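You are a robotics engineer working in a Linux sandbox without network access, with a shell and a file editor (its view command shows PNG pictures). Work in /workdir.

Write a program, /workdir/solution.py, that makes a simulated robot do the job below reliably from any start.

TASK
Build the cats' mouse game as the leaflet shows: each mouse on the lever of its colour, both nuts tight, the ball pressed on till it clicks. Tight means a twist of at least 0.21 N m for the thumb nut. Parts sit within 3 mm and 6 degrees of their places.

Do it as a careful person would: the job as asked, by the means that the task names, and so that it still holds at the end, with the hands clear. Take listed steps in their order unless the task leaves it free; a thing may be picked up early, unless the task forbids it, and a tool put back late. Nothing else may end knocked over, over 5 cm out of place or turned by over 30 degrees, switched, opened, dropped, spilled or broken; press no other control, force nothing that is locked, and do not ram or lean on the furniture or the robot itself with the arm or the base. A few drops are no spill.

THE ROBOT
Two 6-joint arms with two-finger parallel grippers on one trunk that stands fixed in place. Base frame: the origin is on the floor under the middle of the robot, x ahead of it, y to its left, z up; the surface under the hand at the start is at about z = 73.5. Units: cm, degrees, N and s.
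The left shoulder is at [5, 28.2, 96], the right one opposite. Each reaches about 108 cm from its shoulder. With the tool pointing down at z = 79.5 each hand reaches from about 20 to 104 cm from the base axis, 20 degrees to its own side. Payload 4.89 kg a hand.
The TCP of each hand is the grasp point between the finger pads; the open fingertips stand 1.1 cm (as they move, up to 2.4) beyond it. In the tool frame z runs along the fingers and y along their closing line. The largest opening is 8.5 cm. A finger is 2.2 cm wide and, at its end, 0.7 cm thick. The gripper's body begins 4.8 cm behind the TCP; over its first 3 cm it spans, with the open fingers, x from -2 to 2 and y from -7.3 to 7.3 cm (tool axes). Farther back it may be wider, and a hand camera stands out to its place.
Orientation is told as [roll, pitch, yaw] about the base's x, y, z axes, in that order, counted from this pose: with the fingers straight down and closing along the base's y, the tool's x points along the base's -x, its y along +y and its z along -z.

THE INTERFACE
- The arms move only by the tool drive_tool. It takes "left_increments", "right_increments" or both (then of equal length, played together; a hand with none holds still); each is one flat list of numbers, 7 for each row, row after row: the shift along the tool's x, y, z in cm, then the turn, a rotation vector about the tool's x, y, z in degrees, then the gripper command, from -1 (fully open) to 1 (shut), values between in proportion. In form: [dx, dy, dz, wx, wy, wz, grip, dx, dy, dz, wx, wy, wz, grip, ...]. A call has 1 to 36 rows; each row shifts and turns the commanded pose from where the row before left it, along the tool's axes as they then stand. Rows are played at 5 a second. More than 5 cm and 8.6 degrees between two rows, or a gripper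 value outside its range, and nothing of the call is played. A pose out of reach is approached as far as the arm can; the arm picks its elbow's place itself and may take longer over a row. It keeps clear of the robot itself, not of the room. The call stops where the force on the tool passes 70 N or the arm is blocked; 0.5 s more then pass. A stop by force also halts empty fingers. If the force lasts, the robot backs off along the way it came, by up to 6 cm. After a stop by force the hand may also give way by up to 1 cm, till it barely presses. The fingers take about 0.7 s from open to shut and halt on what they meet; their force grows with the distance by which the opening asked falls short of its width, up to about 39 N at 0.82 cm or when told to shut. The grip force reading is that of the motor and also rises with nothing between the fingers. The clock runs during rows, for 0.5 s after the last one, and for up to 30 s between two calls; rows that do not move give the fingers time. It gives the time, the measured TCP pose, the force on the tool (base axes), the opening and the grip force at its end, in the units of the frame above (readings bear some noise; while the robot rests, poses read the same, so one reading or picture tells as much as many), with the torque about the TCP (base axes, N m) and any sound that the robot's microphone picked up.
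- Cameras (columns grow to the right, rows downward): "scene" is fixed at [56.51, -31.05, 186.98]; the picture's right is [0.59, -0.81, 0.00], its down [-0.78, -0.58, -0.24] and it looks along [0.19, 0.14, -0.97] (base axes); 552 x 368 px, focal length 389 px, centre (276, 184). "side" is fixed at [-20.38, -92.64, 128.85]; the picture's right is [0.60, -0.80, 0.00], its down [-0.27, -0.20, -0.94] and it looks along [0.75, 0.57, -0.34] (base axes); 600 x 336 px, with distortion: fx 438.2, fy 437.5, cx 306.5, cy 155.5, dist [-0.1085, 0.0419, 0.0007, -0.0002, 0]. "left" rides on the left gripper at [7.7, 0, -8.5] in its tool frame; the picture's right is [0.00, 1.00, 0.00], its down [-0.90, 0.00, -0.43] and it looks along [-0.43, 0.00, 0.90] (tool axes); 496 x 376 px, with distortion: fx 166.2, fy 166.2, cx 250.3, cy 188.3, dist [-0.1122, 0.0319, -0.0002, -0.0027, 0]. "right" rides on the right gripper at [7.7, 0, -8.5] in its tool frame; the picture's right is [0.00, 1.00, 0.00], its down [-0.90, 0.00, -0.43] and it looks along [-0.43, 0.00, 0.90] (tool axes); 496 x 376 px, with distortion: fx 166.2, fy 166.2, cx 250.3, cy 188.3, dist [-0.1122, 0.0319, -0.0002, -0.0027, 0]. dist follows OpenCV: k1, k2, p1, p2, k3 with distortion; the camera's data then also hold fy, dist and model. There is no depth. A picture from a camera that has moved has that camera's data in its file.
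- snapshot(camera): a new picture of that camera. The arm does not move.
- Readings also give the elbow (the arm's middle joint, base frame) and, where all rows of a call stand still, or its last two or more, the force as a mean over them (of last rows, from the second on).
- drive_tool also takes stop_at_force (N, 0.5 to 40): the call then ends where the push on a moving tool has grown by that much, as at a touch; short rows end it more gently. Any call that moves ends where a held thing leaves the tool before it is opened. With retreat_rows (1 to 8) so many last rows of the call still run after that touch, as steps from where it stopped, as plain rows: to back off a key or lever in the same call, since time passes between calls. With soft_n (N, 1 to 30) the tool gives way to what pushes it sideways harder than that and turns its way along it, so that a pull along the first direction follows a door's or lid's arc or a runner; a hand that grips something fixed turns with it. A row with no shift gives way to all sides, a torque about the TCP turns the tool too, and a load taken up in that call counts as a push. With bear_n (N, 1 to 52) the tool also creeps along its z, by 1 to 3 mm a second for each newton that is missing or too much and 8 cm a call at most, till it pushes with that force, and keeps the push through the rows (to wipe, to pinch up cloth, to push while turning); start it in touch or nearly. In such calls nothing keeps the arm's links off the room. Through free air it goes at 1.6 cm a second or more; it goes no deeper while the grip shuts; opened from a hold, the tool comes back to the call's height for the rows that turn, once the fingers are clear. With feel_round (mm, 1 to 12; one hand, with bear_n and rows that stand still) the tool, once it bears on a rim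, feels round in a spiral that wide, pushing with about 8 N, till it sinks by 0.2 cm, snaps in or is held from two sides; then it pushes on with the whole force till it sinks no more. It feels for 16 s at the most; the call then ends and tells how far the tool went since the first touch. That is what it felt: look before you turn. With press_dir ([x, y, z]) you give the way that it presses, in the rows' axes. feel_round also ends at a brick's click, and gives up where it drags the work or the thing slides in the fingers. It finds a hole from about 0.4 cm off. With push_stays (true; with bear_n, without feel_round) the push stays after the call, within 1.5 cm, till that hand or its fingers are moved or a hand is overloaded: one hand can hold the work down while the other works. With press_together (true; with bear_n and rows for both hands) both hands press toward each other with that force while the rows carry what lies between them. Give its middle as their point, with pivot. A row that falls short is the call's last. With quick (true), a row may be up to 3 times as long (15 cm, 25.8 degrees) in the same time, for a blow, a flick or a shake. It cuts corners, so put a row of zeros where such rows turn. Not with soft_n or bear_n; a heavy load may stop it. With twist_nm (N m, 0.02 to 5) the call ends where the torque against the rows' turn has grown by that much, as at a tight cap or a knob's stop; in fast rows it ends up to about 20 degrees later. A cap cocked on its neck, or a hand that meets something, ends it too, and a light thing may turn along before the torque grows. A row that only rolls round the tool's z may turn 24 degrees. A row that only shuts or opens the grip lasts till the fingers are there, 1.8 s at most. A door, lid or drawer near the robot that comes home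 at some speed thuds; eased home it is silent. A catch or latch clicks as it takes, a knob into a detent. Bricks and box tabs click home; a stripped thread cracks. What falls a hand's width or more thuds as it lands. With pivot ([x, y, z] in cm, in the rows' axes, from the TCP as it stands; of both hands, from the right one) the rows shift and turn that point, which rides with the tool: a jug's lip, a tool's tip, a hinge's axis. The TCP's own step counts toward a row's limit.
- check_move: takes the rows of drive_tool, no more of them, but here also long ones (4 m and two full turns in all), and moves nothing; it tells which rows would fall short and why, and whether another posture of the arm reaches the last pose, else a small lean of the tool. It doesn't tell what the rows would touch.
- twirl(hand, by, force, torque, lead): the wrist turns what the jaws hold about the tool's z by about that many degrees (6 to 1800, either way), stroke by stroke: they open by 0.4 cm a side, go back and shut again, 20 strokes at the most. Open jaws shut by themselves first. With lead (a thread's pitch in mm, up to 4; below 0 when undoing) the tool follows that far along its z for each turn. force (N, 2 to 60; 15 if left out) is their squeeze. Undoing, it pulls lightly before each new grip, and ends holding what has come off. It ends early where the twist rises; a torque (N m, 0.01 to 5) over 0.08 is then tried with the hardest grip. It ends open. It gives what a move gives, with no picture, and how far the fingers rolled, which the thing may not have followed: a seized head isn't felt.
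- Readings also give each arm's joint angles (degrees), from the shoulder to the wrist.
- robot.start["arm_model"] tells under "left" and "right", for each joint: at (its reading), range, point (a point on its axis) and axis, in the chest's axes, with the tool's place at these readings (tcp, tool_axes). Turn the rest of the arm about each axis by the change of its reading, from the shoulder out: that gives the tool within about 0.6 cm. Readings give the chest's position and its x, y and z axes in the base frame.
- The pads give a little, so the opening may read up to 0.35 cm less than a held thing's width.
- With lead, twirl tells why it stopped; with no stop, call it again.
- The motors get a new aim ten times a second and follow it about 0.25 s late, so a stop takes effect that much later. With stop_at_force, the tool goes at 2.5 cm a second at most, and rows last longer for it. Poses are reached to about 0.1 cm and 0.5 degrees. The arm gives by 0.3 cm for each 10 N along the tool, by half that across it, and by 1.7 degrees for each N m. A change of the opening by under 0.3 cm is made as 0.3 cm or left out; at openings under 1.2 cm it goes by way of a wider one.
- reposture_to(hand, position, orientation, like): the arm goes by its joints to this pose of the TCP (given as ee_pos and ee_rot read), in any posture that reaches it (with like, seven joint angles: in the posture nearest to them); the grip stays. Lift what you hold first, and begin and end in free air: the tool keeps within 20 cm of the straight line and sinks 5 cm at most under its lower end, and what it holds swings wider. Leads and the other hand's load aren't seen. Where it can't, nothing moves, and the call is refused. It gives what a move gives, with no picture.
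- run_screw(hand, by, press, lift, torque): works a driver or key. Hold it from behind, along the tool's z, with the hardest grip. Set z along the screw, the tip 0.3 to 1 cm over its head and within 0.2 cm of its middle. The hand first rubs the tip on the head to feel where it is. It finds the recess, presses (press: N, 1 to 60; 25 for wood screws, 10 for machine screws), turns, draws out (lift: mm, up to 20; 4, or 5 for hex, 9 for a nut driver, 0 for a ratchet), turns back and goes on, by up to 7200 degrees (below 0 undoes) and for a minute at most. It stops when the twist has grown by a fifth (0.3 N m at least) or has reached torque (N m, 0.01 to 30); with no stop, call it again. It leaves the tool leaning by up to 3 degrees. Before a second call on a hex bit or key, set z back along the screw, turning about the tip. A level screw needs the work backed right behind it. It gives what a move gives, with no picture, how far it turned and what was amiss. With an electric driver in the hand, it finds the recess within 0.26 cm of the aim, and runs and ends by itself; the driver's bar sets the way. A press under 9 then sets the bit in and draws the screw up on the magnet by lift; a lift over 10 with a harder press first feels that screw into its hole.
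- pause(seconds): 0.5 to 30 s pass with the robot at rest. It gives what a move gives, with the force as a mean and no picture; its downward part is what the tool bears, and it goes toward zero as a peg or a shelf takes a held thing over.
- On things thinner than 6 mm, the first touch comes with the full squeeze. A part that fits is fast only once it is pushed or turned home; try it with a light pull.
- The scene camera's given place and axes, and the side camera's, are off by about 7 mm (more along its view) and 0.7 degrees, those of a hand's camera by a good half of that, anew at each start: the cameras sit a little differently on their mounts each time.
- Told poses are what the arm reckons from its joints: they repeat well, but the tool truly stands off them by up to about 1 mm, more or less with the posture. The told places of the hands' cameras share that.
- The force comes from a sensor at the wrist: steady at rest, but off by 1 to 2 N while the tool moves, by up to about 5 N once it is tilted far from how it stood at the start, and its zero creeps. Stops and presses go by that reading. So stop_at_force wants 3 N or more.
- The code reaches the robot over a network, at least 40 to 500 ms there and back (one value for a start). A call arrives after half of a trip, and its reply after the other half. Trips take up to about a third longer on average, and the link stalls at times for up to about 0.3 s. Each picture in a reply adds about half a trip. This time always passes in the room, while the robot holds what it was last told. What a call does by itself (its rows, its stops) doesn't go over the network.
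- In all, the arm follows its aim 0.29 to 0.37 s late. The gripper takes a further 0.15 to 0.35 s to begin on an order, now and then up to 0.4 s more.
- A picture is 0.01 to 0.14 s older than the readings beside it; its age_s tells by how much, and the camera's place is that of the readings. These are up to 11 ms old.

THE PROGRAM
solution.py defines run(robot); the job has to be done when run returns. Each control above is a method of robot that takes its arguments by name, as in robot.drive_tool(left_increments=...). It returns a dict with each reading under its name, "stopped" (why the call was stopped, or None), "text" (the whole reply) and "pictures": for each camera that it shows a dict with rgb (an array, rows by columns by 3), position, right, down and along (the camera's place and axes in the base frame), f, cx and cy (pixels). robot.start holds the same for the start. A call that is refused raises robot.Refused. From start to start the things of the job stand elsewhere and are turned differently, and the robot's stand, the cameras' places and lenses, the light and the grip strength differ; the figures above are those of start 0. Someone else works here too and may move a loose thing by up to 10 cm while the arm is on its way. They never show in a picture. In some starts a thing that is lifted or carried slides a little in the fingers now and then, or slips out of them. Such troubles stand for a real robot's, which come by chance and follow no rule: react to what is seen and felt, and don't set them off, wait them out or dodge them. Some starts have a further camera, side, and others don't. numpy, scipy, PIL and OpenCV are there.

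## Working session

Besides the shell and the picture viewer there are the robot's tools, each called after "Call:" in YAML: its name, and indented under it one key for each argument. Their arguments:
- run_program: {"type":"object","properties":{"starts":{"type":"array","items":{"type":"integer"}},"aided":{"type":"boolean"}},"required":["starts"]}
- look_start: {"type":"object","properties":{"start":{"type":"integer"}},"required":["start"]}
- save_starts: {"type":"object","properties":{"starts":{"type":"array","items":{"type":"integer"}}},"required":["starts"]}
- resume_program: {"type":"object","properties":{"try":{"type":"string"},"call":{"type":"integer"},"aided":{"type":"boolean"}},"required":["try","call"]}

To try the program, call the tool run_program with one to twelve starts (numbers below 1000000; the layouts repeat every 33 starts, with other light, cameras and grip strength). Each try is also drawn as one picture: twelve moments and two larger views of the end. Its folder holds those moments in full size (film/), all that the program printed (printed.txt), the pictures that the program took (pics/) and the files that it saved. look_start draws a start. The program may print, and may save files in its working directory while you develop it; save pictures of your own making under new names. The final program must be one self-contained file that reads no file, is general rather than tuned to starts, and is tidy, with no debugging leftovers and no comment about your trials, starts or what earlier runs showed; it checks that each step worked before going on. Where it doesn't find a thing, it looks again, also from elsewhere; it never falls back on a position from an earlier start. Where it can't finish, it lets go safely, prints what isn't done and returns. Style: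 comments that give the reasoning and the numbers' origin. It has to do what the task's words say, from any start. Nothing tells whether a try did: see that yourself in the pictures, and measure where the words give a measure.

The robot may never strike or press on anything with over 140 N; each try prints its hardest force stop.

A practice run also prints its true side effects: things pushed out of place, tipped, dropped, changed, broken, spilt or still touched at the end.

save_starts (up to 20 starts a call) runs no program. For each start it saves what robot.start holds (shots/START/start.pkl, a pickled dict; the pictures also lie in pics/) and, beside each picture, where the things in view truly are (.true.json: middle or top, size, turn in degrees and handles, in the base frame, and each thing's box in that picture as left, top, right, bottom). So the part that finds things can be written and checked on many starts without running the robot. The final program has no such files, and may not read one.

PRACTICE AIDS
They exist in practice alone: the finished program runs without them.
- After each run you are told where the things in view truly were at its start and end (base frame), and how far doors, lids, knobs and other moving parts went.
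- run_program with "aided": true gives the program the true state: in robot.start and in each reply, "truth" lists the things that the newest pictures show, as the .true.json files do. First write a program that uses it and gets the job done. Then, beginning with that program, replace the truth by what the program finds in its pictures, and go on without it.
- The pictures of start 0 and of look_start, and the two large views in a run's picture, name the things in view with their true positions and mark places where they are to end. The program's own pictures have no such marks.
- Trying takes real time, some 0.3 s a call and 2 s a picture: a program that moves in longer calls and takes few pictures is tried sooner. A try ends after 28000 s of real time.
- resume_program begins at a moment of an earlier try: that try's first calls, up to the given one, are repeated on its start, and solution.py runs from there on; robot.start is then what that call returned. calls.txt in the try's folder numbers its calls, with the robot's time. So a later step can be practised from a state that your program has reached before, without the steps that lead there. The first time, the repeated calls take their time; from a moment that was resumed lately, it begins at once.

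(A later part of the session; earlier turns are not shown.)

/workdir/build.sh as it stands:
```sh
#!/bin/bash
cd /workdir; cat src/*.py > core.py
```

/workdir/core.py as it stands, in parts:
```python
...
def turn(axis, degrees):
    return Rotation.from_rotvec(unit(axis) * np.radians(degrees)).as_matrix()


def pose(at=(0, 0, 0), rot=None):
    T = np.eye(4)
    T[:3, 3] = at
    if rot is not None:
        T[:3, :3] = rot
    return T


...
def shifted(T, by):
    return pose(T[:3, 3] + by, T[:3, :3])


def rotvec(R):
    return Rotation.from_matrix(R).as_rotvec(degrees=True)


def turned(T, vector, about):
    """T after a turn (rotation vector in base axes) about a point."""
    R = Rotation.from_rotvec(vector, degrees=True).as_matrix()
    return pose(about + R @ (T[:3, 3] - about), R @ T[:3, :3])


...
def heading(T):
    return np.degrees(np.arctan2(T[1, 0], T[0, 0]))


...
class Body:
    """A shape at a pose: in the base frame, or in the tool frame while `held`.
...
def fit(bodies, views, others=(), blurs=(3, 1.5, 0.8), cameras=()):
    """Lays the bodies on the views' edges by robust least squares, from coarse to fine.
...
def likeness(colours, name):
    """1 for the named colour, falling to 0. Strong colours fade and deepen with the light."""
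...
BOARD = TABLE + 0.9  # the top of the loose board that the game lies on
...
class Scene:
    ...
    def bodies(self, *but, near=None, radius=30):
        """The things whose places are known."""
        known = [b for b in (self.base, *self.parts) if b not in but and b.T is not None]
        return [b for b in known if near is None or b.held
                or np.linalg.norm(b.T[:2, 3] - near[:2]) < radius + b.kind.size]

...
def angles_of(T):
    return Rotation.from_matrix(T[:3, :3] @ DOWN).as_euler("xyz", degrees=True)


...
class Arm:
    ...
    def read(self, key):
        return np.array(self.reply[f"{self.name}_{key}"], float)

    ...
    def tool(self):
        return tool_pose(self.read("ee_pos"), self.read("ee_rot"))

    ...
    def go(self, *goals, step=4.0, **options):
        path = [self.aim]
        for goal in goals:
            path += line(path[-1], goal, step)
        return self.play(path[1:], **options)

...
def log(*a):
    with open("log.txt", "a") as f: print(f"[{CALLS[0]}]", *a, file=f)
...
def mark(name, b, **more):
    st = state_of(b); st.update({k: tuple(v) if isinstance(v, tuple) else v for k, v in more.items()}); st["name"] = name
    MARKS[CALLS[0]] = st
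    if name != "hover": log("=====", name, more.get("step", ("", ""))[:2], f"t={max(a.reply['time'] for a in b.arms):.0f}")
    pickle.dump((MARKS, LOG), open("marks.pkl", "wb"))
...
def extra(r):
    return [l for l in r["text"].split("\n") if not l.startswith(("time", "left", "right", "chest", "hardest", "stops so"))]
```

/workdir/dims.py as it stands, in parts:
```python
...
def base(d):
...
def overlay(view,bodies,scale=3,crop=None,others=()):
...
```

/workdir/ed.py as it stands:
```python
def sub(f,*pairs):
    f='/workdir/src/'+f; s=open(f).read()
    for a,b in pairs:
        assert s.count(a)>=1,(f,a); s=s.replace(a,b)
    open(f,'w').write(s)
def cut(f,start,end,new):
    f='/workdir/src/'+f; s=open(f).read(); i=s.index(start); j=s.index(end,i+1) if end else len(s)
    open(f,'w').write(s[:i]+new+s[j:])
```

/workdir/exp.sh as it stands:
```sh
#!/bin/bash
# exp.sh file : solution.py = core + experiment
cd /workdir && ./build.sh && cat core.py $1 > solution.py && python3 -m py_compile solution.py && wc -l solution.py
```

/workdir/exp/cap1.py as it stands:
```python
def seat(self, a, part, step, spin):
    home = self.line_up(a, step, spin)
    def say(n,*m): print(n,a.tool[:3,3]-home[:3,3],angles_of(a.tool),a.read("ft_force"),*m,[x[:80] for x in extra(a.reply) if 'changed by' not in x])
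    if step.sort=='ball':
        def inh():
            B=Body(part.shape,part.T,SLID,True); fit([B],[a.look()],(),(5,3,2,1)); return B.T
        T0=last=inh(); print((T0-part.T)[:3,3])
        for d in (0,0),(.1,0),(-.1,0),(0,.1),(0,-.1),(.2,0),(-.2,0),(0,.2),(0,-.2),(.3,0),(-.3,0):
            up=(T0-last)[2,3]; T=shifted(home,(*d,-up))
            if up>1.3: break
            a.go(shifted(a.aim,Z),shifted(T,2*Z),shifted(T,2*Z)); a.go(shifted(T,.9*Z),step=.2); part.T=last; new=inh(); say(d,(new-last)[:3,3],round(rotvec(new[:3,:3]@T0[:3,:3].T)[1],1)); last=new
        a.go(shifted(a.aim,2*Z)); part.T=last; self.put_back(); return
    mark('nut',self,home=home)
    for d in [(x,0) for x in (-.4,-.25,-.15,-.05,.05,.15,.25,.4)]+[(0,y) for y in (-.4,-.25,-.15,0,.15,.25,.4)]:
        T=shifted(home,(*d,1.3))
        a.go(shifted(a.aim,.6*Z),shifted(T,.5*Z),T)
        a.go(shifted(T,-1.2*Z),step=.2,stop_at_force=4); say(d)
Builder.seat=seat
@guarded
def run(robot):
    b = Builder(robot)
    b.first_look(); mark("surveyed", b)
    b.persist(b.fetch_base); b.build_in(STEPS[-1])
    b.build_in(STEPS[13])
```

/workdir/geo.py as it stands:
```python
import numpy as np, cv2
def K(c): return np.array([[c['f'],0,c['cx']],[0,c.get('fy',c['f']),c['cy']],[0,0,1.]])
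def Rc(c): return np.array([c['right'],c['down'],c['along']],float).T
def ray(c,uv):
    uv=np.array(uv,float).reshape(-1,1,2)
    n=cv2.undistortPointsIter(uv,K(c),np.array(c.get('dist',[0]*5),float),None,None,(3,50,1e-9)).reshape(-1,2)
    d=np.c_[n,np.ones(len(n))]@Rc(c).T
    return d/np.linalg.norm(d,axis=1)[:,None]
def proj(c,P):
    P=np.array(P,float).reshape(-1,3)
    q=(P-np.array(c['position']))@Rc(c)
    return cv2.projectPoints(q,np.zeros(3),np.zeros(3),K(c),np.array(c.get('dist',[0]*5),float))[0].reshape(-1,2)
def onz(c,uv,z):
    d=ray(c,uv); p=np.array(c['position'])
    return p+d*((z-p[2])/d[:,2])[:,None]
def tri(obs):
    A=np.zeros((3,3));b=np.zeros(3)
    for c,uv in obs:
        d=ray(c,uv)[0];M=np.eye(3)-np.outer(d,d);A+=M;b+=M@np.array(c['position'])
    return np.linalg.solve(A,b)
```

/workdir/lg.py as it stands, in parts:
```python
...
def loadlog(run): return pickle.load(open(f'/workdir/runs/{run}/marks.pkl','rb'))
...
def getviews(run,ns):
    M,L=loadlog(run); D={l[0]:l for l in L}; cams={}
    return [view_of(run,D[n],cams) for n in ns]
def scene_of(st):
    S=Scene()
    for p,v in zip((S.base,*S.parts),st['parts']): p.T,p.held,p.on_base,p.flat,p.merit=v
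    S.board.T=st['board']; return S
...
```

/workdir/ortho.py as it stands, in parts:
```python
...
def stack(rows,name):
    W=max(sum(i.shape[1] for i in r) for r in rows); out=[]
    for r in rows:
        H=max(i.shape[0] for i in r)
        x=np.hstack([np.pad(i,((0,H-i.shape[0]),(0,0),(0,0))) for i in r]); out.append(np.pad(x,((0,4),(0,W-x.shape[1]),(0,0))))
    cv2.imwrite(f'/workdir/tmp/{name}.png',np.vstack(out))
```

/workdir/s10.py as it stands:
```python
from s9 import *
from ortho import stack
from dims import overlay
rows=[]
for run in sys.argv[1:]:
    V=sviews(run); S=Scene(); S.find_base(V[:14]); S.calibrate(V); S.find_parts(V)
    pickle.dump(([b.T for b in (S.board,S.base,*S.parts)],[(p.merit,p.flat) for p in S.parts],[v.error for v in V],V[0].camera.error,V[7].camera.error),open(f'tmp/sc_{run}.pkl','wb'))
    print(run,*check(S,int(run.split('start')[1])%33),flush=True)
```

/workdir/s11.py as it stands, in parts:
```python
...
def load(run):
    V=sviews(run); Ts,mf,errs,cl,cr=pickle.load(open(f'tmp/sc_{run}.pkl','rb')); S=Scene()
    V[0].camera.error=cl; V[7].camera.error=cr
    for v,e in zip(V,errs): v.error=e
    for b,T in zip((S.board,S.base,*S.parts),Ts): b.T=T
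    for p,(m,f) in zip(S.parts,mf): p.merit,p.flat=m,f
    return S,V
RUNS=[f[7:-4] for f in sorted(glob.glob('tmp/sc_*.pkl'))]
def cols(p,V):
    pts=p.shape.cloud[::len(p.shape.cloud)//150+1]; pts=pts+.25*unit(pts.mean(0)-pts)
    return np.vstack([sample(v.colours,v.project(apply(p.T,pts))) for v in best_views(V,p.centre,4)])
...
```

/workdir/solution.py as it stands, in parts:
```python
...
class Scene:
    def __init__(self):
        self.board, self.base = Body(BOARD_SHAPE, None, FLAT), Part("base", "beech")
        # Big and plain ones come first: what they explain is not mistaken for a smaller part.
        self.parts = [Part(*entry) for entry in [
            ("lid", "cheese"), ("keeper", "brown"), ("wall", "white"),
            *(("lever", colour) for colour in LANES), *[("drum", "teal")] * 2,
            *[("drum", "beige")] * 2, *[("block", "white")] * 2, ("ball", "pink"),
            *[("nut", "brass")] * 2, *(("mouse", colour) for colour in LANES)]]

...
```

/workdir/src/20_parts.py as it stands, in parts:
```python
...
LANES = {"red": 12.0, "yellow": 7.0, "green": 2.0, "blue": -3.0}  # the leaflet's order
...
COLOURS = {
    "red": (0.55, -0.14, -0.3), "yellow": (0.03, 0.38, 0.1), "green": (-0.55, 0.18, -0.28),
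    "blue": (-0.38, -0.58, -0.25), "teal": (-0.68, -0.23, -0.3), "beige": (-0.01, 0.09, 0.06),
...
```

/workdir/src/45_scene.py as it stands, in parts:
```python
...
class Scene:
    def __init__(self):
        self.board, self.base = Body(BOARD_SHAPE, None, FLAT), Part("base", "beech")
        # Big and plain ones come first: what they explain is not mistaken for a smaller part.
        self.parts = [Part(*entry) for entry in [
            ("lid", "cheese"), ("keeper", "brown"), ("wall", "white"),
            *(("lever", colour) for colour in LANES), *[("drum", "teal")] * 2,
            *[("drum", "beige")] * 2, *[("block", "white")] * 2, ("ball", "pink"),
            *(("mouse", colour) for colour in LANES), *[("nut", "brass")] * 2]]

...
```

```bash
cd /workdir; cat > tmp/v3.py <<'E'
import sys; sys.path.insert(0,'/workdir')
from s11 import *
allc=[];ym=[]
for run in RUNS:
    S,V=load(run); out=[]
    for p in S.parts:
        if p.sort=='nut':
            if run=='016_start0' and p.merit<.4: p.T=pose((71,-60,74.5))
            c=cols(p,V); out.append(np.median(c,0)); allc.append(c); out.append(round(float(likeness(c,'brass').mean()),2)); out.append(round(float(likeness(c,'yellow').mean()),2))
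        if p.name=='yellow mouse':
            c=cols(p,V); ym.append(c); out+=['M',np.median(c,0),round(float(likeness(c,'brass').mean()),2),round(float(likeness(c,'yellow').mean()),2),'|']
    print(run[4:],*out)
for a in (allc,ym):
    a=np.vstack(a); print(np.percentile(a,[10,25,50,75,90],axis=0).T)
E
python3 tmp/v3.py
```

```text
start10 M [0.02 0.31 0.14] 0.27 0.59 | [ 0.1   0.43 -0.37] 0.62 0.37 [ 0.13  0.47 -0.44] 0.67 0.3
start14 M [0.03 0.26 0.06] 0.28 0.5 | [ 0.1   0.46 -0.33] 0.62 0.32 [ 0.13  0.48 -0.36] 0.64 0.31
start17 M [0.01 0.21 0.21] 0.26 0.39 | [ 0.16  0.51 -0.89] 0.51 0.04 [ 0.15  0.5  -0.74] 0.74 0.09
start18 M [0.02 0.42 0.19] 0.24 0.65 | [ 0.13  0.5  -0.71] 0.62 0.19 [ 0.08  0.43 -0.52] 0.62 0.37
start2 M [0.02 0.25 0.09] 0.3 0.51 | [ 0.11  0.46 -0.36] 0.76 0.34 [ 0.13  0.46 -0.65] 0.54 0.28
start22 M [0.   0.29 0.19] 0.23 0.58 | [ 0.08  0.4  -0.2 ] 0.55 0.49 [ 0.11  0.49 -0.89] 0.57 0.19
start25 M [ 0.05  0.39 -0.04] 0.39 0.62 | [ 0.1   0.47 -0.57] 0.54 0.37 [ 0.14  0.49 -0.9 ] 0.44 0.06
start3 M [-0.01  0.25  0.19] 0.25 0.39 | [ 0.11  0.44 -0.86] 0.55 0.16 [ 0.11  0.48 -0.65] 0.7 0.18
start31 M [0.03 0.3  0.09] 0.31 0.5 | [ 0.16  0.51 -0.85] 0.58 0.11 [ 0.1   0.46 -0.59] 0.72 0.18
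start4 M [0.03 0.31 0.06] 0.31 0.59 | [ 0.09  0.46 -0.5 ] 0.57 0.4 [ 0.15  0.5  -0.58] 0.69 0.18
start8 M [0.01 0.29 0.18] 0.25 0.6 | [ 0.09  0.46 -0.46] 0.65 0.32 [ 0.1   0.44 -0.48] 0.72 0.28
start9 M [0.04 0.28 0.02] 0.34 0.51 | [ 0.14  0.48 -0.71] 0.64 0.2 [ 0.15  0.5  -0.69] 0.71 0.15
start0 M [ 0.07  0.37 -0.33] 0.59 0.44 | [ 0.07  0.39 -0.39] 0.38 0.31 [ 0.08  0.42 -0.36] 0.67 0.4
start14 M [0.03 0.24 0.08] 0.28 0.48 | [ 0.13  0.47 -0.36] 0.71 0.35 [ 0.14  0.47 -0.41] 0.67 0.31
start31 M [ 0.04  0.25 -0.01] 0.3 0.43 | [ 0.13  0.47 -0.65] 0.69 0.16 [ 0.15  0.52 -1.02] 0.53 0.03
start4 M [0.02 0.31 0.14] 0.24 0.66 | [ 0.06  0.43 -0.26] 0.51 0.54 [ 0.14  0.48 -0.55] 0.7 0.21
[[ 0.05  0.08  0.12  0.16  0.21]
 [ 0.33  0.4   0.47  0.54  0.7 ]
 [-1.29 -0.91 -0.57 -0.33 -0.15]]
[[-0.03 -0.    0.03  0.06  0.08]
 [ 0.09  0.18  0.3   0.42  0.53]
 [-0.38 -0.19  0.07  0.27  0.42]]
```

```bash
cd /workdir; python3 - <<'E'
from ed import *
sub('45_scene.py',
('''            *(("mouse", colour) for colour in LANES), *[("nut", "brass")] * 2]]''','''            *[("nut", "brass")] * 2, *(("mouse", colour) for colour in LANES)]]'''))
sub('20_parts.py',('"yellow": (0.03, 0.38, 0.1)','"yellow": (0.03, 0.35, 0.1)'))
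E
./build.sh
(OMP_NUM_THREADS=1 python3 s10.py 008_start{2,3,4,8,9,10} 016_start{0,4} > tmp/o1.txt 2>&1 & OMP_NUM_THREADS=1 python3 s10.py 008_start{14,17,18,22,25,31} 016_start{14,31} > tmp/o2.txt 2>&1; wait); cat tmp/o1.txt tmp/o2.txt | cut -c1-300; grep -n "snap\|heard" runs/021_start4/*.txt | cut -c1-250 | head; cat runs/023_start14/log.txt | tail -8 | cut -c1-200; tail -5 runs/023_start14/printed.txt; tail -3 runs/023_start14/calls.txt | cut -c1-200
```

```text
008_start2 92/0 75/18 90/0 80/0 71/0 78/0 76/0 88/0 84/18 90/0 86/12 95/0 86/0 94/75 93/0 88/45 88/0 84/0 82/0 94/0
008_start3 94/0 86/0 92/0 70/0 78/0 81/0 77/0 90/12 87/0 84/0 63/10 95/11 90/0 70/75 94/0 91/0 76/0 65/0 85/0 89/0
008_start4 95/0 82/0 93/0 80/0 74/0 82/0 79/0 89/0 82/12 88/0 84/14 90/0 84/90 85/53 94/0 90/0 88/0 85/0 83/0 88/0
008_start8 93/0 77/0 94/0 76/0 86/0 77/0 79/0 90/12 86/0 82/0 76/17 94/0 92/0 91/75 94/0 91/0 90/0 89/0 84/0 93/0
008_start9 94/0 82/0 92/0 65/8 62/0 80/0 68/0 88/0 85/14 87/0 82/0 93/0 78/90 84/75 93/0 85/45 75/92 85/0 67/0 86/0
008_start10 96/0 80/0 95/0 77/0 83/0 80/0 81/0 88/0 86/0 88/0 85/0 90/0 80/90 95/75 94/0 87/0 83/0 78/0 91/0 93/0
016_start0 94/0 77/0 92/0 77/0 83/0 78/0 81/0 88/0 86/0 83/0 83/0 92/0 89/8 91/75 91/0 44/52 73/92 72/0 82/0 89/0 
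   brass nut true [] (0.00 89,28 t52 s0.58 f0.38) (0.00 90,28 t106 s0.48 f0.34) (0.00 89,28 t6 s0.57 f0.37)
016_start4 96/0 76/22 93/0 82/0 80/0 82/0 80/0 90/0 85/14 89/0 88/12 93/0 85/90 81/67 93/0 88/0 89/0 86/0 90/0 91/0
008_start14 96/0 79/0 93/0 79/0 76/0 80/0 79/0 93/12 88/0 88/0 82/0 95/0 92/10 95/75 95/0 92/0 81/0 91/0 91/92 93/0
008_start17 94/0 83/0 92/0 76/0 74/0 77/0 55/0 84/0 83/11 80/0 57/10 88/0 88/0 62/75 90/0 88/0 59/0 67/0 73/0 83/0
008_start18 92/0 79/0 82/0 82/0 72/0 78/0 74/0 90/0 88/0 87/0 83/11 94/0 88/0 81/75 85/10 84/0 72/0 89/74 81/0 88/92
008_start22 95/0 89/5 96/0 78/0 86/0 82/0 79/0 92/13 89/0 88/0 81/0 91/0 88/0 90/75 91/0 86/13 85/92 83/0 87/0 88/92
008_start25 95/0 81/0 93/0 81/0 65/0 82/0 81/0 90/18 86/15 88/10 83/0 96/0 94/10 90/75 93/0 90/41 84/0 92/92 77/0 87/0
008_start31 93/0 82/0 94/0 75/0 70/0 81/0 74/0 91/16 91/0 85/18 84/0 96/10 91/0 90/75 92/0 90/0 84/0 90/0 86/0 89/0
016_start14 96/0 78/19 94/0 81/0 76/0 80/0 80/0 91/11 88/0 87/0 82/0 94/0 91/10 93/75 95/0 94/0 82/0 91/0 90/92 91/0
016_start31 93/0 74/22 94/0 77/0 71/0 81/0 80/0 91/16 90/0 89/0 88/17 95/10 93/0 94/75 93/0 85/0 70/0 77/0 87/0 91/0
runs/021_start4/calls.txt:3:3 5.3 s snapshot
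runs/021_start4/calls.txt:5:5 8.1 s snapshot
runs/021_start4/calls.txt:7:7 11.0 s snapshot
runs/021_start4/calls.txt:9:9 13.8 s snapshot
runs/021_start4/calls.txt:11:11 16.3 s snapshot
runs/021_start4/calls.txt:13:13 19.1 s snapshot
runs/021_start4/calls.txt:15:15 21.7 s snapshot
runs/021_start4/calls.txt:18:18 27.9 s snapshot
runs/021_start4/calls.txt:20:20 31.2 s snapshot
runs/021_start4/calls.txt:22:22 34.4 s snapshot
[121] base [93.72 -8.01 74.42] -0.12 [0.75]
[124] take beech base right angles [-0.11 -5.12 -0.07] shift [0.02 0.02 0.04] 0.2deg merit 0.84
[127]    width 2.77 2.75 off [-0.04  0.03 -0.02] [ 0.   -0.12 -0.03] F [-0.4 -1.3  0.8] None
[128]    drag None [ 0.2 -0.1 -2.2]
[134] base [78.72 -7.98 74.37] -0.3 [0.72]
[138] plan pink ball [ 78.86 -34.66  75.84] merit 0.77 lean 54 flat False None
[141] take pink ball right angles [ 0.95 -1.3  15.06] shift [-0.02  0.05  0.07] 4.6deg merit 0.96
[144]    width 4.68 4.0 off [ 0.02 -0.03 -0.02] [ 0.05 -0.1   0.24] F [-0.2  0.8  0.3] None
    ~~~~~~~~~^^^^^^^^^^^^^^^^^^^
  File "solution.py", line 1470, in take
    raise Setback(f"the {part.name} was not gripped as planned")
<run_path>.Setback: the pink ball was not gripped as planned

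144 334.2 s drive_tool
145 335.6 s drive_tool
146 336.9 s drive_tool
```

```bash
cd /workdir; python3 - <<'E'
from ed import *
sub('20_parts.py',('"yellow": (0.03, 0.35, 0.1)','"yellow": (0.03, 0.39, 0.1)'))
s=open('exp/cap1.py').read()
i=s.index("    mark('nut'"); j=s.index("Builder.seat=seat")
s=s[:i]+'''    mark('nut',self,home=home)
    def spun(T,deg): return turned(T,deg*Z,T[:3,3])
    for d in [(0,0),(.1,0),(-.1,0),(0,.1),(0,-.1),(.2,0),(-.2,0),(0,.2),(0,-.2),(.3,0),(-.3,0)]:
        T=shifted(home,(*d,1.5))
        a.go(shifted(T,.3*Z),T,T,T,T); f0=a.read('ft_force')
        a.go(shifted(T,-1.2*Z),step=.2,stop_at_force=4); z=[a.tool[2,3]]; f1=a.read('ft_force')-f0
        a.go(spun(a.aim,-150),bear_n=5); z+=[a.tool[2,3]]; f2=a.read('ft_force')-f0; xy=(a.tool-T)[:2,3]; t=extra(a.reply)
        low=a.aim; up=shifted(a.tool,.5*Z); a.go(up,up,up,up,step=.2); f3=a.read('ft_force')-f0; z+=[a.tool[2,3]]
        a.go(shifted(up,-.35*Z),spun(shifted(up,-.35*Z),190)); st=a.go(shifted(a.aim,Z),step=.2,stop_at_force=4)
        print(d,np.array(z)-home[2,3],f1,f2,f3,xy,bool(st),[x[:50] for x in t if 'changed by' not in x][:2])
        if st: break
'''+s[j:]
s=s.replace("if up>1.3: break","if up>1.3: break").replace("a.go(shifted(T,.9*Z),step=.2)","a.go(shifted(T,.45*Z),step=.2)")
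open('exp/cap1.py','w').write(s)
E
./exp.sh exp/cap1.py
```

```text
1931 solution.py
```

Call:
run_program:
  starts: [14]
  aided: true

```text
start 14: the program ran to its end; ended at 629 s after 269 calls; force stops 0; side effects: mg nut1 is still touched; picture: runs/024_start14/film.png
truly, at the start (base frame, cm): beech base middle [93.7, -8.0, 83.8], turned -90.0 degrees; red lever middle [96.0, 23.8, 75.7], turned -90.0 degrees; red mouse middle [68.2, -21.9, 75.7], turned -7.0 degrees; yellow lever middle [96.0, 16.3, 75.7], turned -90.0 degrees; yellow mouse middle [68.9, 16.7, 75.7], turned 147.0 degrees; green lever middle [96.0, -32.3, 75.7], turned -90.0 degrees; green mouse middle [67.9, -39.9, 74.8], turned 89.0 degrees; blue lever middle [96.0, -39.8, 75.7], turned -90.0 degrees; blue mouse middle [83.2, 16.3, 76.6], turned -90.0 degrees; keeper bar middle [93.3, 36.8, 75.0], turned -21.0 degrees; back wall middle [103.4, -46.3, 77.1], turned 7.0 degrees; side block middle [69.0, -6.9, 76.7], turned -129.0 degrees; side block middle [79.4, 9.8, 77.1], turned 0.0 degrees; cheese lid middle [77.1, -8.6, 75.0], turned -90.0 degrees; beige sisal drum middle [75.8, 43.9, 75.5], turned 83.0 degrees; teal sisal drum middle [68.7, -48.6, 75.5], turned -15.0 degrees
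truly, at the end (base frame, cm): beech base middle [78.5, -7.8, 83.7], turned -90.0 degrees; red lever middle [96.0, 23.8, 75.7], turned -90.0 degrees; red mouse middle [70.6, -60.3, 75.7], turned -44.0 degrees; yellow lever middle [96.0, 16.3, 75.7], turned -90.0 degrees; yellow mouse middle [68.9, 16.7, 75.7], turned 147.0 degrees; green lever middle [96.0, -32.3, 75.7], turned -90.0 degrees; green mouse middle [67.9, -39.9, 74.8], turned 89.0 degrees; blue lever middle [96.0, -39.8, 75.7], turned -90.0 degrees; blue mouse middle [83.2, 16.3, 76.6], turned -90.0 degrees; keeper bar middle [93.3, 36.8, 75.0], turned -21.0 degrees; back wall middle [103.4, -46.3, 77.1], turned 7.0 degrees; side block middle [82.8, -60.4, 76.2], turned -90.0 degrees; side block middle [86.8, 51.7, 76.2], turned 15.0 degrees; cheese lid middle [90.7, -68.4, 74.1], turned 180.0 degrees; beige sisal drum middle [75.8, 43.9, 75.5], turned 83.0 degrees; teal sisal drum middle [68.7, -48.6, 75.5], turned -15.0 degrees
[ 0.02 -0.   -0.04]
(0, 0) [-0.08 -0.03  0.52] [-0.1 -0.7  0.1] [-1.4  0.6  1.7] [ 0.14 -0.01 -0.23] -13.9 []
(0.1, 0) [ 0.1  -0.04  0.3 ] [-0.1 -0.7  0.1] [ 0.2 -0.2  0.1] [ 0.03  0.01 -0.04] -14.8 []
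(-0.1, 0) [-0.14 -0.01  0.3 ] [-0.1 -0.7  0.1] [-0.6  0.4  0.9] [ 0.15  0.   -0.21] -14.5 []
(0, 0.1) [-0.03  0.08  0.07] [-0.1 -0.7  0.1] [0.  0.2 0.2] [0.01 0.01 0.02] -14.7 []
(0, -0.1) [ 0.02 -0.13  0.08] [-0.1 -0.7  0.1] [-0.1  0.3 -0.2] [0.03 0.01 0.01] -15.1 []
(0.2, 0) [ 0.24 -0.01  0.15] [-0.1 -0.7  0.1] [-0.6  0.1  0.1] [ 0.   -0.01  0.03] -14.7 []
(-0.2, 0) [-0.2   0.04  0.11] [ 0.3 -0.4  0.1] [-0.5  0.1  0.7] [ 0.15  0.   -0.24] -14.3 []
(0, 0.2) [-0.04  0.24 -0.17] [ 0.3 -0.4  0.1] [-0.3  0.8  0.6] [ 0.13  0.01 -0.21] -14.6 []
(0, -0.2) [ 0.01 -0.2  -0.32] [ 0.3 -0.4  0.1] [-0.8 -0.2  0.8] [ 0.13  0.   -0.21] -14.5 []
(0.3, 0) [ 0.28  0.04 -0.51] [ 0.3 -0.4  0.1] [-0.4  0.1 -0.2] [-0.01 -0.   -0.  ] -14.1 []
(-0.3, 0) [-0.34  0.05 -0.45] [ 0.3 -0.4  0.1] [-0.8  0.2  0.7] [ 0.03  0.   -0.04] -14.2 []
(0, 0) [0.75 0.65 0.65] [-0.1  0.3  0.8] [-1.9  2.1  3.9] [-0.5 -0.5 -4.6] [-0.03 -0.04] False []
(0.1, 0) [0.69 0.6  0.61] [ 0.1 -0.1  0.8] [-3.4 -0.5  4.1] [-2.3 -1.8 -3. ] [-0.12 -0.04] False []
(-0.1, 0) [0.96 0.58 0.75] [ 0.4 -0.3  0.3] [-0.1 -0.7  4. ] [-0.4 -1.7 -5.3] [-0.06 -0.01] False []
(0, 0.1) [1.09 0.61 0.76] [-0.4  0.2  1.1] [-4.   2.3  2.6] [-1.7 -1.6 -5.1] [-0.03 -0.  ] False []
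(0, -0.1) [1.09 1.08 1.37] [ 0.2 -0.2  1. ] [-1.1 -1.2  2.6] [ 0.4 -0.1 -0.2] [-0.07 -0.05] False []
(0.2, 0) [1.08 1.1  1.38] [-0.6  0.   0.9] [-2.2 -1.3  4. ] [-0.1 -0.3 -0.3] [ 0.02 -0.  ] False []
(-0.2, 0) [1.1  1.07 1.44] [-0.4 -0.3  0.7] [-1.   0.5  4.1] [-0.2 -0.5 -1.3] [-0.01 -0.01] False []
(0, 0.2) [0.61 0.53 0.65] [0.2 0.2 1.2] [-3.1 -1.6  4.2] [-0.6 -1.5 -4.9] [-0.09 -0.05] False []
(0, -0.2) [1.08 1.1  1.42] [ 0.1 -0.4  1.2] [-1.8  1.   4.8] [-0.1 -0.7  0.2] [-0.08 -0.01] False []
(0.3, 0) [1.08 1.08 1.41] [ 0.2 -0.2  0.7] [-1.7 -0.3  3.9] [-0.3  0.  -0.6] [-0.04 -0.03] False []
(-0.3, 0) [1.06 1.07 1.42] [-0.3 -0.1  1.7] [-1.5  0.9  5.8] [ 0.2 -0.1 -0.1] [-0.05  0.03] False []
```

```bash
cd /workdir; cat runs/024_start14/log.txt | tail -22 | cut -c1-220; ls runs/024_start14/views | sort -n | tail -24 | tr '\n' ' '
```

```text
[100]    set down [-0.03 -0.02  0.04] True
[106] base [93.7  -8.02 74.44] -0.04 [0.77]
[109] take beech base right angles [-0.07 -5.17 -0.02] shift [ 0.02 -0.    0.04] 0.2deg merit 0.84
[112]    width 2.77 2.75 off [-0.08 -0.02 -0.03] [ 0.08 -0.17  0.12] F [0.3 1.6 0.4] None
[113]    drag None [-0.3 -0.2 -2.3]
[119] base [78.57 -8.07 74.32] -0.05 [0.75]
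[123] plan pink ball [ 78.55 -34.3   76.23] merit 0.70 lean 75 flat True None
[126] take pink ball right angles [  -0.95   55.08 -103.62] shift [ 0.01 -0.02 -0.02] 0.6deg merit 0.94
[129]    width 3.71 4.0 off [-0.01 -0.04 -0.06] [ 0.01 -0.32 -0.04] F [-2.  -1.9  0.9] None
[131]    set down [ 0.07  0.01 -0.6 ] False
[137] plan pink ball [ 78.71 -34.33  76.79] merit 0.87 lean 0 flat True 0.0
[140] take pink ball right angles [-0.    0.11  0.04] shift [-0.01  0.   -0.01] 0.1deg merit 0.93
[143]    width 3.74 4.0 off [0.05 0.01 0.01] [0.   0.11 0.06] F [ 0.1 -0.1 -0.1] None
[145]    line up [-0.39  0.05 -1.18] [-0.06 -0.58 -0.25] held [-0.02  0.01 -0.06] [0.11 0.01 0.  ] base 0.07 [-0.22 -0.55 -0.11] sup [0.74 0.8 ]
[147]    line up [ 0.01  0.01 -0.13] [0.04 0.09 0.33] held [-0.02  0.01 -0.05] [ 0.03 -0.01  0.  ] base 0.01 [-0.16 -0.58 -0.03] sup [0.72 0.87]
[185]    set down [ 0.03 -0.12  0.25] True
[192] plan brass nut [81.76 23.76 75.13] merit 0.95 lean 0 flat True 0.0
[195] take brass nut left angles [-0.   -0.02  0.  ] shift [ 0.02  0.03 -0.  ] 0.0deg merit 0.96
[198]    width 2.77 2.8 off [0.04 0.09 0.05] [-0.1  -0.02 -0.1 ] F [-0.6 -0.7  1.1] None
[200]    line up [-0.14  0.07 -1.48] [ 0.21 -0.73 -0.  ] held [-0.03  0.04 -0.05] [ 0.04 -0.07  0.  ] base -0.02 [ 0.02 -0.75 -0.06] sup [0.8  0.76]
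[202]    line up [ 0.04 -0.02 -0.05] [-0.21 -0.05 -0.08] held [-0.02  0.04 -0.05] [0.05 0.02 0.  ] base -0.03 [ 0.03 -0.63 -0.12] sup [0.81 0.78]
[203] ===== nut ('', '') t=429
123.png 126.png 135.png 137.png 140.png 145.png 147.png 149.png 152.png 155.png 158.png 161.png 164.png 167.png 170.png 173.png 176.png 179.png 182.png 190.png 192.png 195.png 200.png 202.png 
```

```bash
cd /workdir; cat > tmp/v4.py <<'E'
import sys; sys.path.insert(0,'/workdir')
from lg import *
from dims import overlay
from ortho import stack
run=sys.argv[1]; ns=[int(a) for a in sys.argv[2].split(',')]; crop=tuple(map(int,sys.argv[3].split(','))); k=float(sys.argv[4]); per=int(sys.argv[5]); raw=len(sys.argv)>6
ims=[]
for v in getviews(run,ns):
    S=scene_of(v.state); im=np.ascontiguousarray(overlay(v,[] if raw else S.bodies(near=v.tool[:3,3],radius=25),k,crop=crop)); cv2.putText(im,f'{v.n}',(3,15),0,.5,(255,255,255)); ims.append(im)
stack([ims[i:i+per] for i in range(0,len(ims),per)],'a')
E
python3 tmp/v4.py 024_start14 145,149,152,155,158,161,164,167,170,173,176,182 205,160,295,275 2.6 6 raw && echo ok
```

```text
ok
```

View /workdir/tmp/a.png

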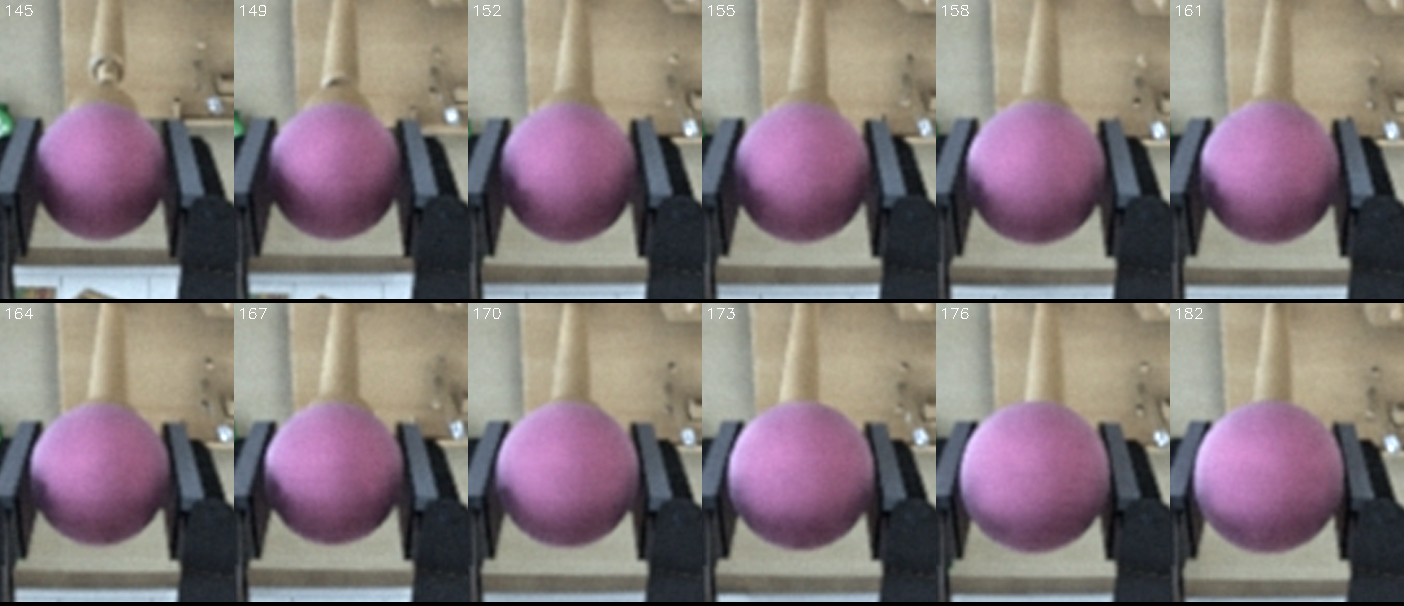

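```bash
cd /workdir; cat > tmp/v5.py <<'E'
import sys,re; sys.path.insert(0,'/workdir')
from lg import *
for run in sys.argv[1:]:
    M,L=loadlog(run); D={l[0]:l for l in L}
    ns=[int(m) for m in re.findall(r'\[(\d+)\]    line up',open(f'runs/{run}/log.txt').read())][:70]
    V=getviews(run,ns); out={'left':[],'right':[]}
    for v in V:
        P=v.state['parts']; T0=P[0][0]; held=[p for p in P if p[1]]
        S=scene_of(v.state)
        b=Body(S.base.shape,pose((*T0[:2,3],BOARD),turn(Z,heading(T0))),(1,1,1,3,3,3)); 
        oth=[p for p in S.parts if p.T is not None and (p.held or p.on_base is not None) and p.sort not in('nut','mouse','ball')]
        fit([b],[v],oth,(3,2,1,.7))
        R=v.tool[:3,:3]; r=rotvec(b.T[:3,:3]@turn(Z,heading(b.T)).T)
        if b.doubt[3:5].max()<.3: out[v.hand].append(np.r_[v.n,angles_of(v.tool),r[:2],r@R,b.T[2,3]-BOARD,b.doubt[3:5],b.support])
    for h in out:
        print(run,h,[v.camera.error for v in V if v.hand==h][:1])
        for o in out[h][::2]: print('  ',o)
E
python3 tmp/v5.py 016_start14 024_start14 2>&1 | cut -c1-150
```

```text
016_start14 left [array([-0.01,  0.35, -0.04,  0.27, -0.03,  0.2 ])]
   [147.    -0.05 -10.35  -0.37  -0.08  -0.53   0.07  -0.53  -0.01   0.03   0.07   0.08   0.76]
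   [166.     0.04 -15.14   0.07  -0.06  -0.5    0.05  -0.5   -0.01   0.02   0.07   0.08   0.76]
   [225.     0.12  -0.   -90.27   0.32  -0.82  -0.81   0.33  -0.    -0.01   0.1    0.11   0.8 ]
   [325.    -0.17 -10.26 -75.02   0.06  -1.09  -1.05  -0.22   0.19   0.05   0.11   0.1    0.7 ]
   [344.    -0.35  -0.05 -90.25  -0.56  -0.36  -0.36  -0.56   0.01   0.17   0.26   0.13   0.72]
   [434.     0.12   0.03   0.07  -0.08  -0.32   0.08  -0.32  -0.    -0.37   0.14   0.17   0.86]
016_start14 right [array([ 0.46,  0.14, -1.27, -0.07,  0.36, -0.57])]
   [186.    -0.3   -5.09  -0.    -0.02  -0.56   0.02  -0.56   0.     0.03   0.07   0.08   0.76]
   [205.    -0.04  -4.89   0.13  -0.01  -0.48   0.02  -0.48  -0.     0.03   0.07   0.08   0.73]
   [245.    -0.18   0.12 -74.82  -0.37  -0.45  -0.34  -0.48   0.     0.13   0.17   0.09   0.66]
   [269.     0.18  -0.   119.91  -0.25  -0.74   0.52   0.58   0.     0.02   0.1    0.08   0.81]
   [304.    -0.34  -0.29 -59.63   0.06  -0.49  -0.45  -0.2    0.     0.02   0.08   0.09   0.72]
   [364.     0.1    0.05  89.74  -0.33  -0.64   0.64   0.33   0.    -0.07   0.07   0.09   0.85]
   [384.     0.11 -15.08  89.91  -0.47  -0.27   0.26   0.47  -0.07  -0.06   0.11   0.12   0.74]
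   [388.    -0.41 -15.98  91.12   0.57   0.96  -0.91  -0.59   0.27  -0.14   0.12   0.12   0.68]
   [461.    -0.05  -0.01   0.02   0.15  -0.42  -0.15  -0.42  -0.    -0.06   0.08   0.07   0.81]
024_start14 left [array([-0.02,  0.34, -0.03,  0.25, -0.03,  0.2 ])]
   [200.    -0.14   0.01  -0.03   0.02  -0.8   -0.02  -0.8    0.    -0.03   0.07   0.08   0.82]
024_start14 right [array([ 0.45,  0.12, -1.26, -0.1 ,  0.37, -0.59])]
   [145.    -0.06   0.01   0.14  -0.25  -0.4    0.25  -0.4    0.     0.08   0.08   0.1    0.76]
```

```bash
cd /workdir; cat > tmp/v6.py <<'E'
import sys,re; sys.path.insert(0,'/workdir')
from lg import *
M,L=loadlog('024_start14')
for n in (3,106,119,145,200):
    e=[l for l in L if l[0]>=n and l[1]=='snapshot'][0][3]
    t=e['truth']
    print(n,[x for x in (t if isinstance(t,list) else t['things']) if 'base' in x['name']] if t else None)
E
python3 tmp/v6.py | cut -c1-700; cat things.py
```

```text
3 [{'name': 'beech base', 'centre': [93.7, -8.0, 83.8], 'size': [36.0, 20.0, 18.8], 'yaw': -90.0, 'tilt': 0, 'foot_top_z': [74.4, 93.2]}]
106 [{'name': 'beech base', 'centre': [93.7, -8.0, 83.8], 'size': [36.0, 20.0, 18.8], 'yaw': -90.0, 'tilt': 0, 'foot_top_z': [74.4, 93.2]}]
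119 [{'name': 'beech base', 'centre': [78.5, -8.1, 83.7], 'size': [36.0, 20.0, 18.8], 'yaw': -90.0, 'tilt': 1, 'foot_top_z': [74.2, 93.2]}]
145 [{'name': 'beech base', 'centre': [78.5, -8.1, 83.7], 'size': [36.0, 20.0, 18.8], 'yaw': -90.0, 'tilt': 1, 'foot_top_z': [74.2, 93.2]}]
200 [{'name': 'beech base', 'centre': [78.5, -8.1, 83.7], 'size': [36.0, 20.0, 18.8], 'yaw': -90.0, 'tilt': 1, 'foot_top_z': [74.2, 93.2]}]
import json,glob,sys
def things(i):
    names={}
    for f in glob.glob(f'/workdir/shots/{i}/pics/*.true.json'):
        for t in json.load(open(f))['things']:
            names[(t['name'],tuple(t['centre']))]=t
    return [names[k] for k in sorted(names)]
if __name__=='__main__':
    for i in sys.argv[1:]:
        print('---',i)
        for t in things(i): print(t['name'].ljust(18),t['centre'],t['size'],t['yaw'],t['tilt'],t['foot_top_z'],{k:v for k,v in t.items() if k not in('name','centre','size','yaw','tilt','foot_top_z','box')})
```

```bash
cd /workdir; cat > tmp/v6.py <<'E'
import sys,re; sys.path.insert(0,'/workdir')
from lg import *
for run in sys.argv[1:]:
  M,L=loadlog(run); last=None; print(run,M[min(M)]['board'][:2,3])
  for l in L:
    if l[1]=='snapshot' and l[3]['truth']:
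        t=[x for x in l[3]['truth'] if 'base' in x['name']]
        if t:
            t=t[0]; k=(t['tilt'],t['foot_top_z'])
            if k!=last: print('  ',l[0],t['centre'],t['yaw'],k)
            last=k
E
python3 tmp/v6.py 016_start{0,4,14,31} | cut -c1-200; python3 lg.py 024_start14 109 116 | cut -c1-220
```

```text
016_start0 [ 84.1  -18.21]
   3 [88.7, -18.0, 83.8] -90.0 (0, [74.4, 93.2])
016_start4 [83.86  1.78]
   3 [88.7, 2.0, 83.8] -90.0 (0, [74.4, 93.2])
016_start14 [88.76 -8.32]
   3 [93.7, -8.0, 83.8] -90.0 (0, [74.4, 93.2])
   132 [78.5, -8.0, 83.7] -90.0 (1, [74.2, 93.2])
016_start31 [88.71  1.87]
   3 [93.7, 2.0, 83.8] -90.0 (0, [74.4, 93.2])
109 snap right
110 drive r 1 [ 0.04  0.    0.47  0.07 -0.17 -0.02] {} t259.4 [90.58 -8.49 83.84] [ 0.  -5.   0.1] w 4.32 F [ 0.  -0.3  0.4]  
111 drive r 9 [0.41 0.01 4.48 0.   0.   0.  ] {'stop_at_force': 4} t262.0 [90.51 -8.52 79.29] [ 0.  -5.   0.1] w 4.32 F [ 0.  -0.1  0.3]  
112 drive r 2 [0. 0. 0. 0. 0. 0.] {} t263.8 [90.51 -8.5  79.29] [ 0.  -5.   0.1] w 2.77 F [0.3 1.6 0.4]  
113 drive r 20 [15.18 -0.03 -1.32 -0.07  0.17 -0.02] {'stop_at_force': 25} t270.7 [75.27 -8.5  79.15] [ 0.  -4.4 -0.1] w 2.77 F [-0.3 -0.2 -2.3]  
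114 drive r 2 [0. 0. 0. 0. 0. 0.] {} t272.3 [75.26 -8.55 79.4 ] [-0.1 -4.8 -0.1] w 4.32 F [-0.5  0.2 -0.4]  
115 drive r 4 [-0.42 -0.01 -4.98  0.    0.    0.  ] {} t273.9 [75.25 -8.53 84.42] [-0.1 -4.8 -0.1] w 4.32 F [0.  0.  0.3]  
116 drive r 3 [ 2.1   2.54 -4.59 -0.1   4.8  -0.1 ] {} t275.9 [72.85 -5.97 88.9 ] [ 0.2 -0.2 -0.1] w 8.53 F [-0.5  0.4  0.1]  
```

```bash
cd /workdir; for r in 016_start{0,4,14,31}; do echo $r; grep -E "===== step|seated|SETBACK|feel|lower 10" runs/$r/log.txt | awk '/===== step/{s=$4 $5; next} {print s, $0}' | sed -e "s/[(',)]//g" -e 's/base.*//' -e 's/  */ /g' | cut -c1-110 | head -30; done | grep -v mouse | head -75
```

```text
016_start0
leverred [113] seated [ 0.03 -0.02 -0.1 ] [-0.01 -0.7 -0.2 ] sup 0.75 0.67 
leveryellow [132] seated [ 0.04 -0.03 -0.01] [-0.42 -0.91 0.26] sup 0.77 0.70 
levergreen [152] seated [ 0.03 -0.01 -0.04] [-0.57 -1.09 -0.25] sup 0.79 0.72 
leverblue [171] seated [-0.01 -0.05 -0.02] [-0.47 -0.91 0.01] sup 0.79 0.70 
keeperbrown [191] seated [-0.03 0.07 -0.12] [ 0.19 0.01 -0.1 ] sup 0.74 0.73 
016_start4
leverred [124] seated [ 0.01 0.05 -0. ] [-0.3 -0.61 -0.16] sup 0.80 0.72 
leveryellow [143] seated [0.02 0.01 0.05] [-0.23 -0.4 0.36] sup 0.83 0.73 
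levergreen [163] seated [-0.02 -0.03 -0.01] [-0.3 -0.82 0.35] sup 0.81 0.75 
leverblue [200] seated [ 0. -0.01 -0.04] [-0.05 -1.07 -0.1 ] sup 0.86 0.69 
keeperbrown [220] seated [ 0.02 -0.07 -0.11] [0.21 0.04 0.02] sup 0.78 0.74 
blockwhite [323] seated [0.05 0.05 0.02] [0.09 0.08 0.01] sup 0.92 0.65 
blockwhite [357] seated [-0.08 0.08 0.02] [-0.75 -0.23 0.01] sup 0.88 0.76 
wallwhite [375] lower 10 [ 0.03 -0.04 0.28] F [-0.6 -0.6 0.4] M [ 0.01 -0.12 -0.01] True
wallwhite [378] seated [ 0.11 -0.19 0.52] [ 0.36 -0.74 -0.18] sup 0.92 0.50 
wallwhite [382] seated [-0.05 0.07 -0.08] [-0.21 -0.18 -0.05] sup 0.91 0.65 
lidcheese [402] seated [-0.06 0.12 -0.05] [ 0.12 -0.22 0.21] sup 0.84 0.74 
nutbrass [430] seated [ 0.03 0.09 -0.2 ] [ 0.45 -0.61 0.05] sup 0.82 0.85 
nutbrass [459] seated [0.03 0.06 0.01] [ 0.38 -0.28 -0.07] sup 0.83 0.76 
drumbeige [479] seated [-0.03 -0.13 -0.17] [ 2.03 -0.16 0.1 ] sup 0.74 0.72 
drumteal [498] seated [-0. 0.02 -0.08] [ 0.57 -1.05 -0. ] sup 0.78 0.77 
drumbeige [534] lower 10 [-0.01 0.01 -0.11] F [7.1 0.2 9. ] M [0.25 0.12 0.16] False
drumbeige [537] seated [-0.01 -0.04 -0.16] [ 0.66 -1.04 0.05] sup 0.70 0.71 
drumteal [571] seated [ 0.08 0.02 -0.11] [-0.12 -0.35 -0.06] sup 0.85 0.82 
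ballpink [601] seated [0.41 0.19 0.05] [-0.5 -1.47 -0.19] sup 0.45 0.76 
ballpink [605] seated [ 0.42 -0.25 0.01] [ 1.76 -1.01 -0.11] sup 0.22 0.76 
ballpink [605] SETBACK the pink ball does not sit in its place
ballpink [625] SETBACK the pink ball is caught
016_start14
 [95] SETBACK the cheese lid is not where it was
leverred [154] seated [ 0. -0.02 0.01] [-0.28 -0.2 -0.08] sup 0.83 0.73 
leveryellow [173] seated [-0.01 0.03 0.04] [ 0.16 -0.15 -0.59] sup 0.80 0.73 
levergreen [193] seated [-0.01 -0.04 0.01] [-0.42 -0.55 -0.23] sup 0.79 0.73 
leverblue [212] seated [ 0.03 -0.07 0.02] [-0.84 -0.62 -0.07] sup 0.84 0.73 
keeperbrown [232] seated [-0.01 -0.04 -0.04] [0.34 0.54 0.12] sup 0.82 0.76 
blockwhite [351] seated [-0.06 0.03 0. ] [ 0.28 0.08 -0.18] sup 0.95 0.70 
blockwhite [369] lower 10 [-0.1 0.03 0.09] F [-0.2 0.7 1. ] M [-0.08 -0.04 0.01] True
blockwhite [372] seated [-0.05 -0.01 0.05] [-0.2 -0.23 -0.13] sup 0.90 0.76 
wallwhite [393] lower 10 [-0.08 0.1 0. ] F [-2.8 1.1 6.5] M [-0.36 0.03 -0.08] False
wallwhite [396] seated [ 0.06 -0.34 0.48] [-1.47 -0.61 0.02] sup 0.72 0.71 
wallwhite [400] seated [ 0.1 -0.34 0.21] [-1.97 -0.78 0.24] sup 0.86 0.72 
lidcheese [419] seated [ 0.01 -0.01 -0.02] [-0.03 -0.52 0.15] sup 0.87 0.85 
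nutbrass [448] seated [-0. 0. -0.04] [ 0.6 -0.13 0.01] sup 0.80 0.86 
nutbrass [477] SETBACK a nut did not get tight
nutbrass [519] SETBACK the fingers have no room at the brass nut
nutbrass [527] SETBACK the fingers have no room at the brass nut
nutbrass [535] SETBACK the fingers have no room at the brass nut
nutbrass [543] SETBACK the fingers have no room at the brass nut
016_start31
leverred [155] seated [ 0.01 -0.03 -0.07] [-0.29 -1.15 -0.77] sup 0.77 0.72 
leveryellow [174] seated [ 0.02 -0. -0.04] [-0.49 -0.82 -0.21] sup 0.77 0.72 
levergreen [194] seated [-0. -0.01 -0.04] [-0.38 -0.93 -0.11] sup 0.77 0.75 
leverblue [213] seated [-0.02 0.03 -0.03] [ 0.25 -0.68 -0.42] sup 0.77 0.74 
keeperbrown [233] seated [ 0.03 -0.04 -0.09] [ 0.19 0.06 -0.09] sup 0.83 0.74 
```

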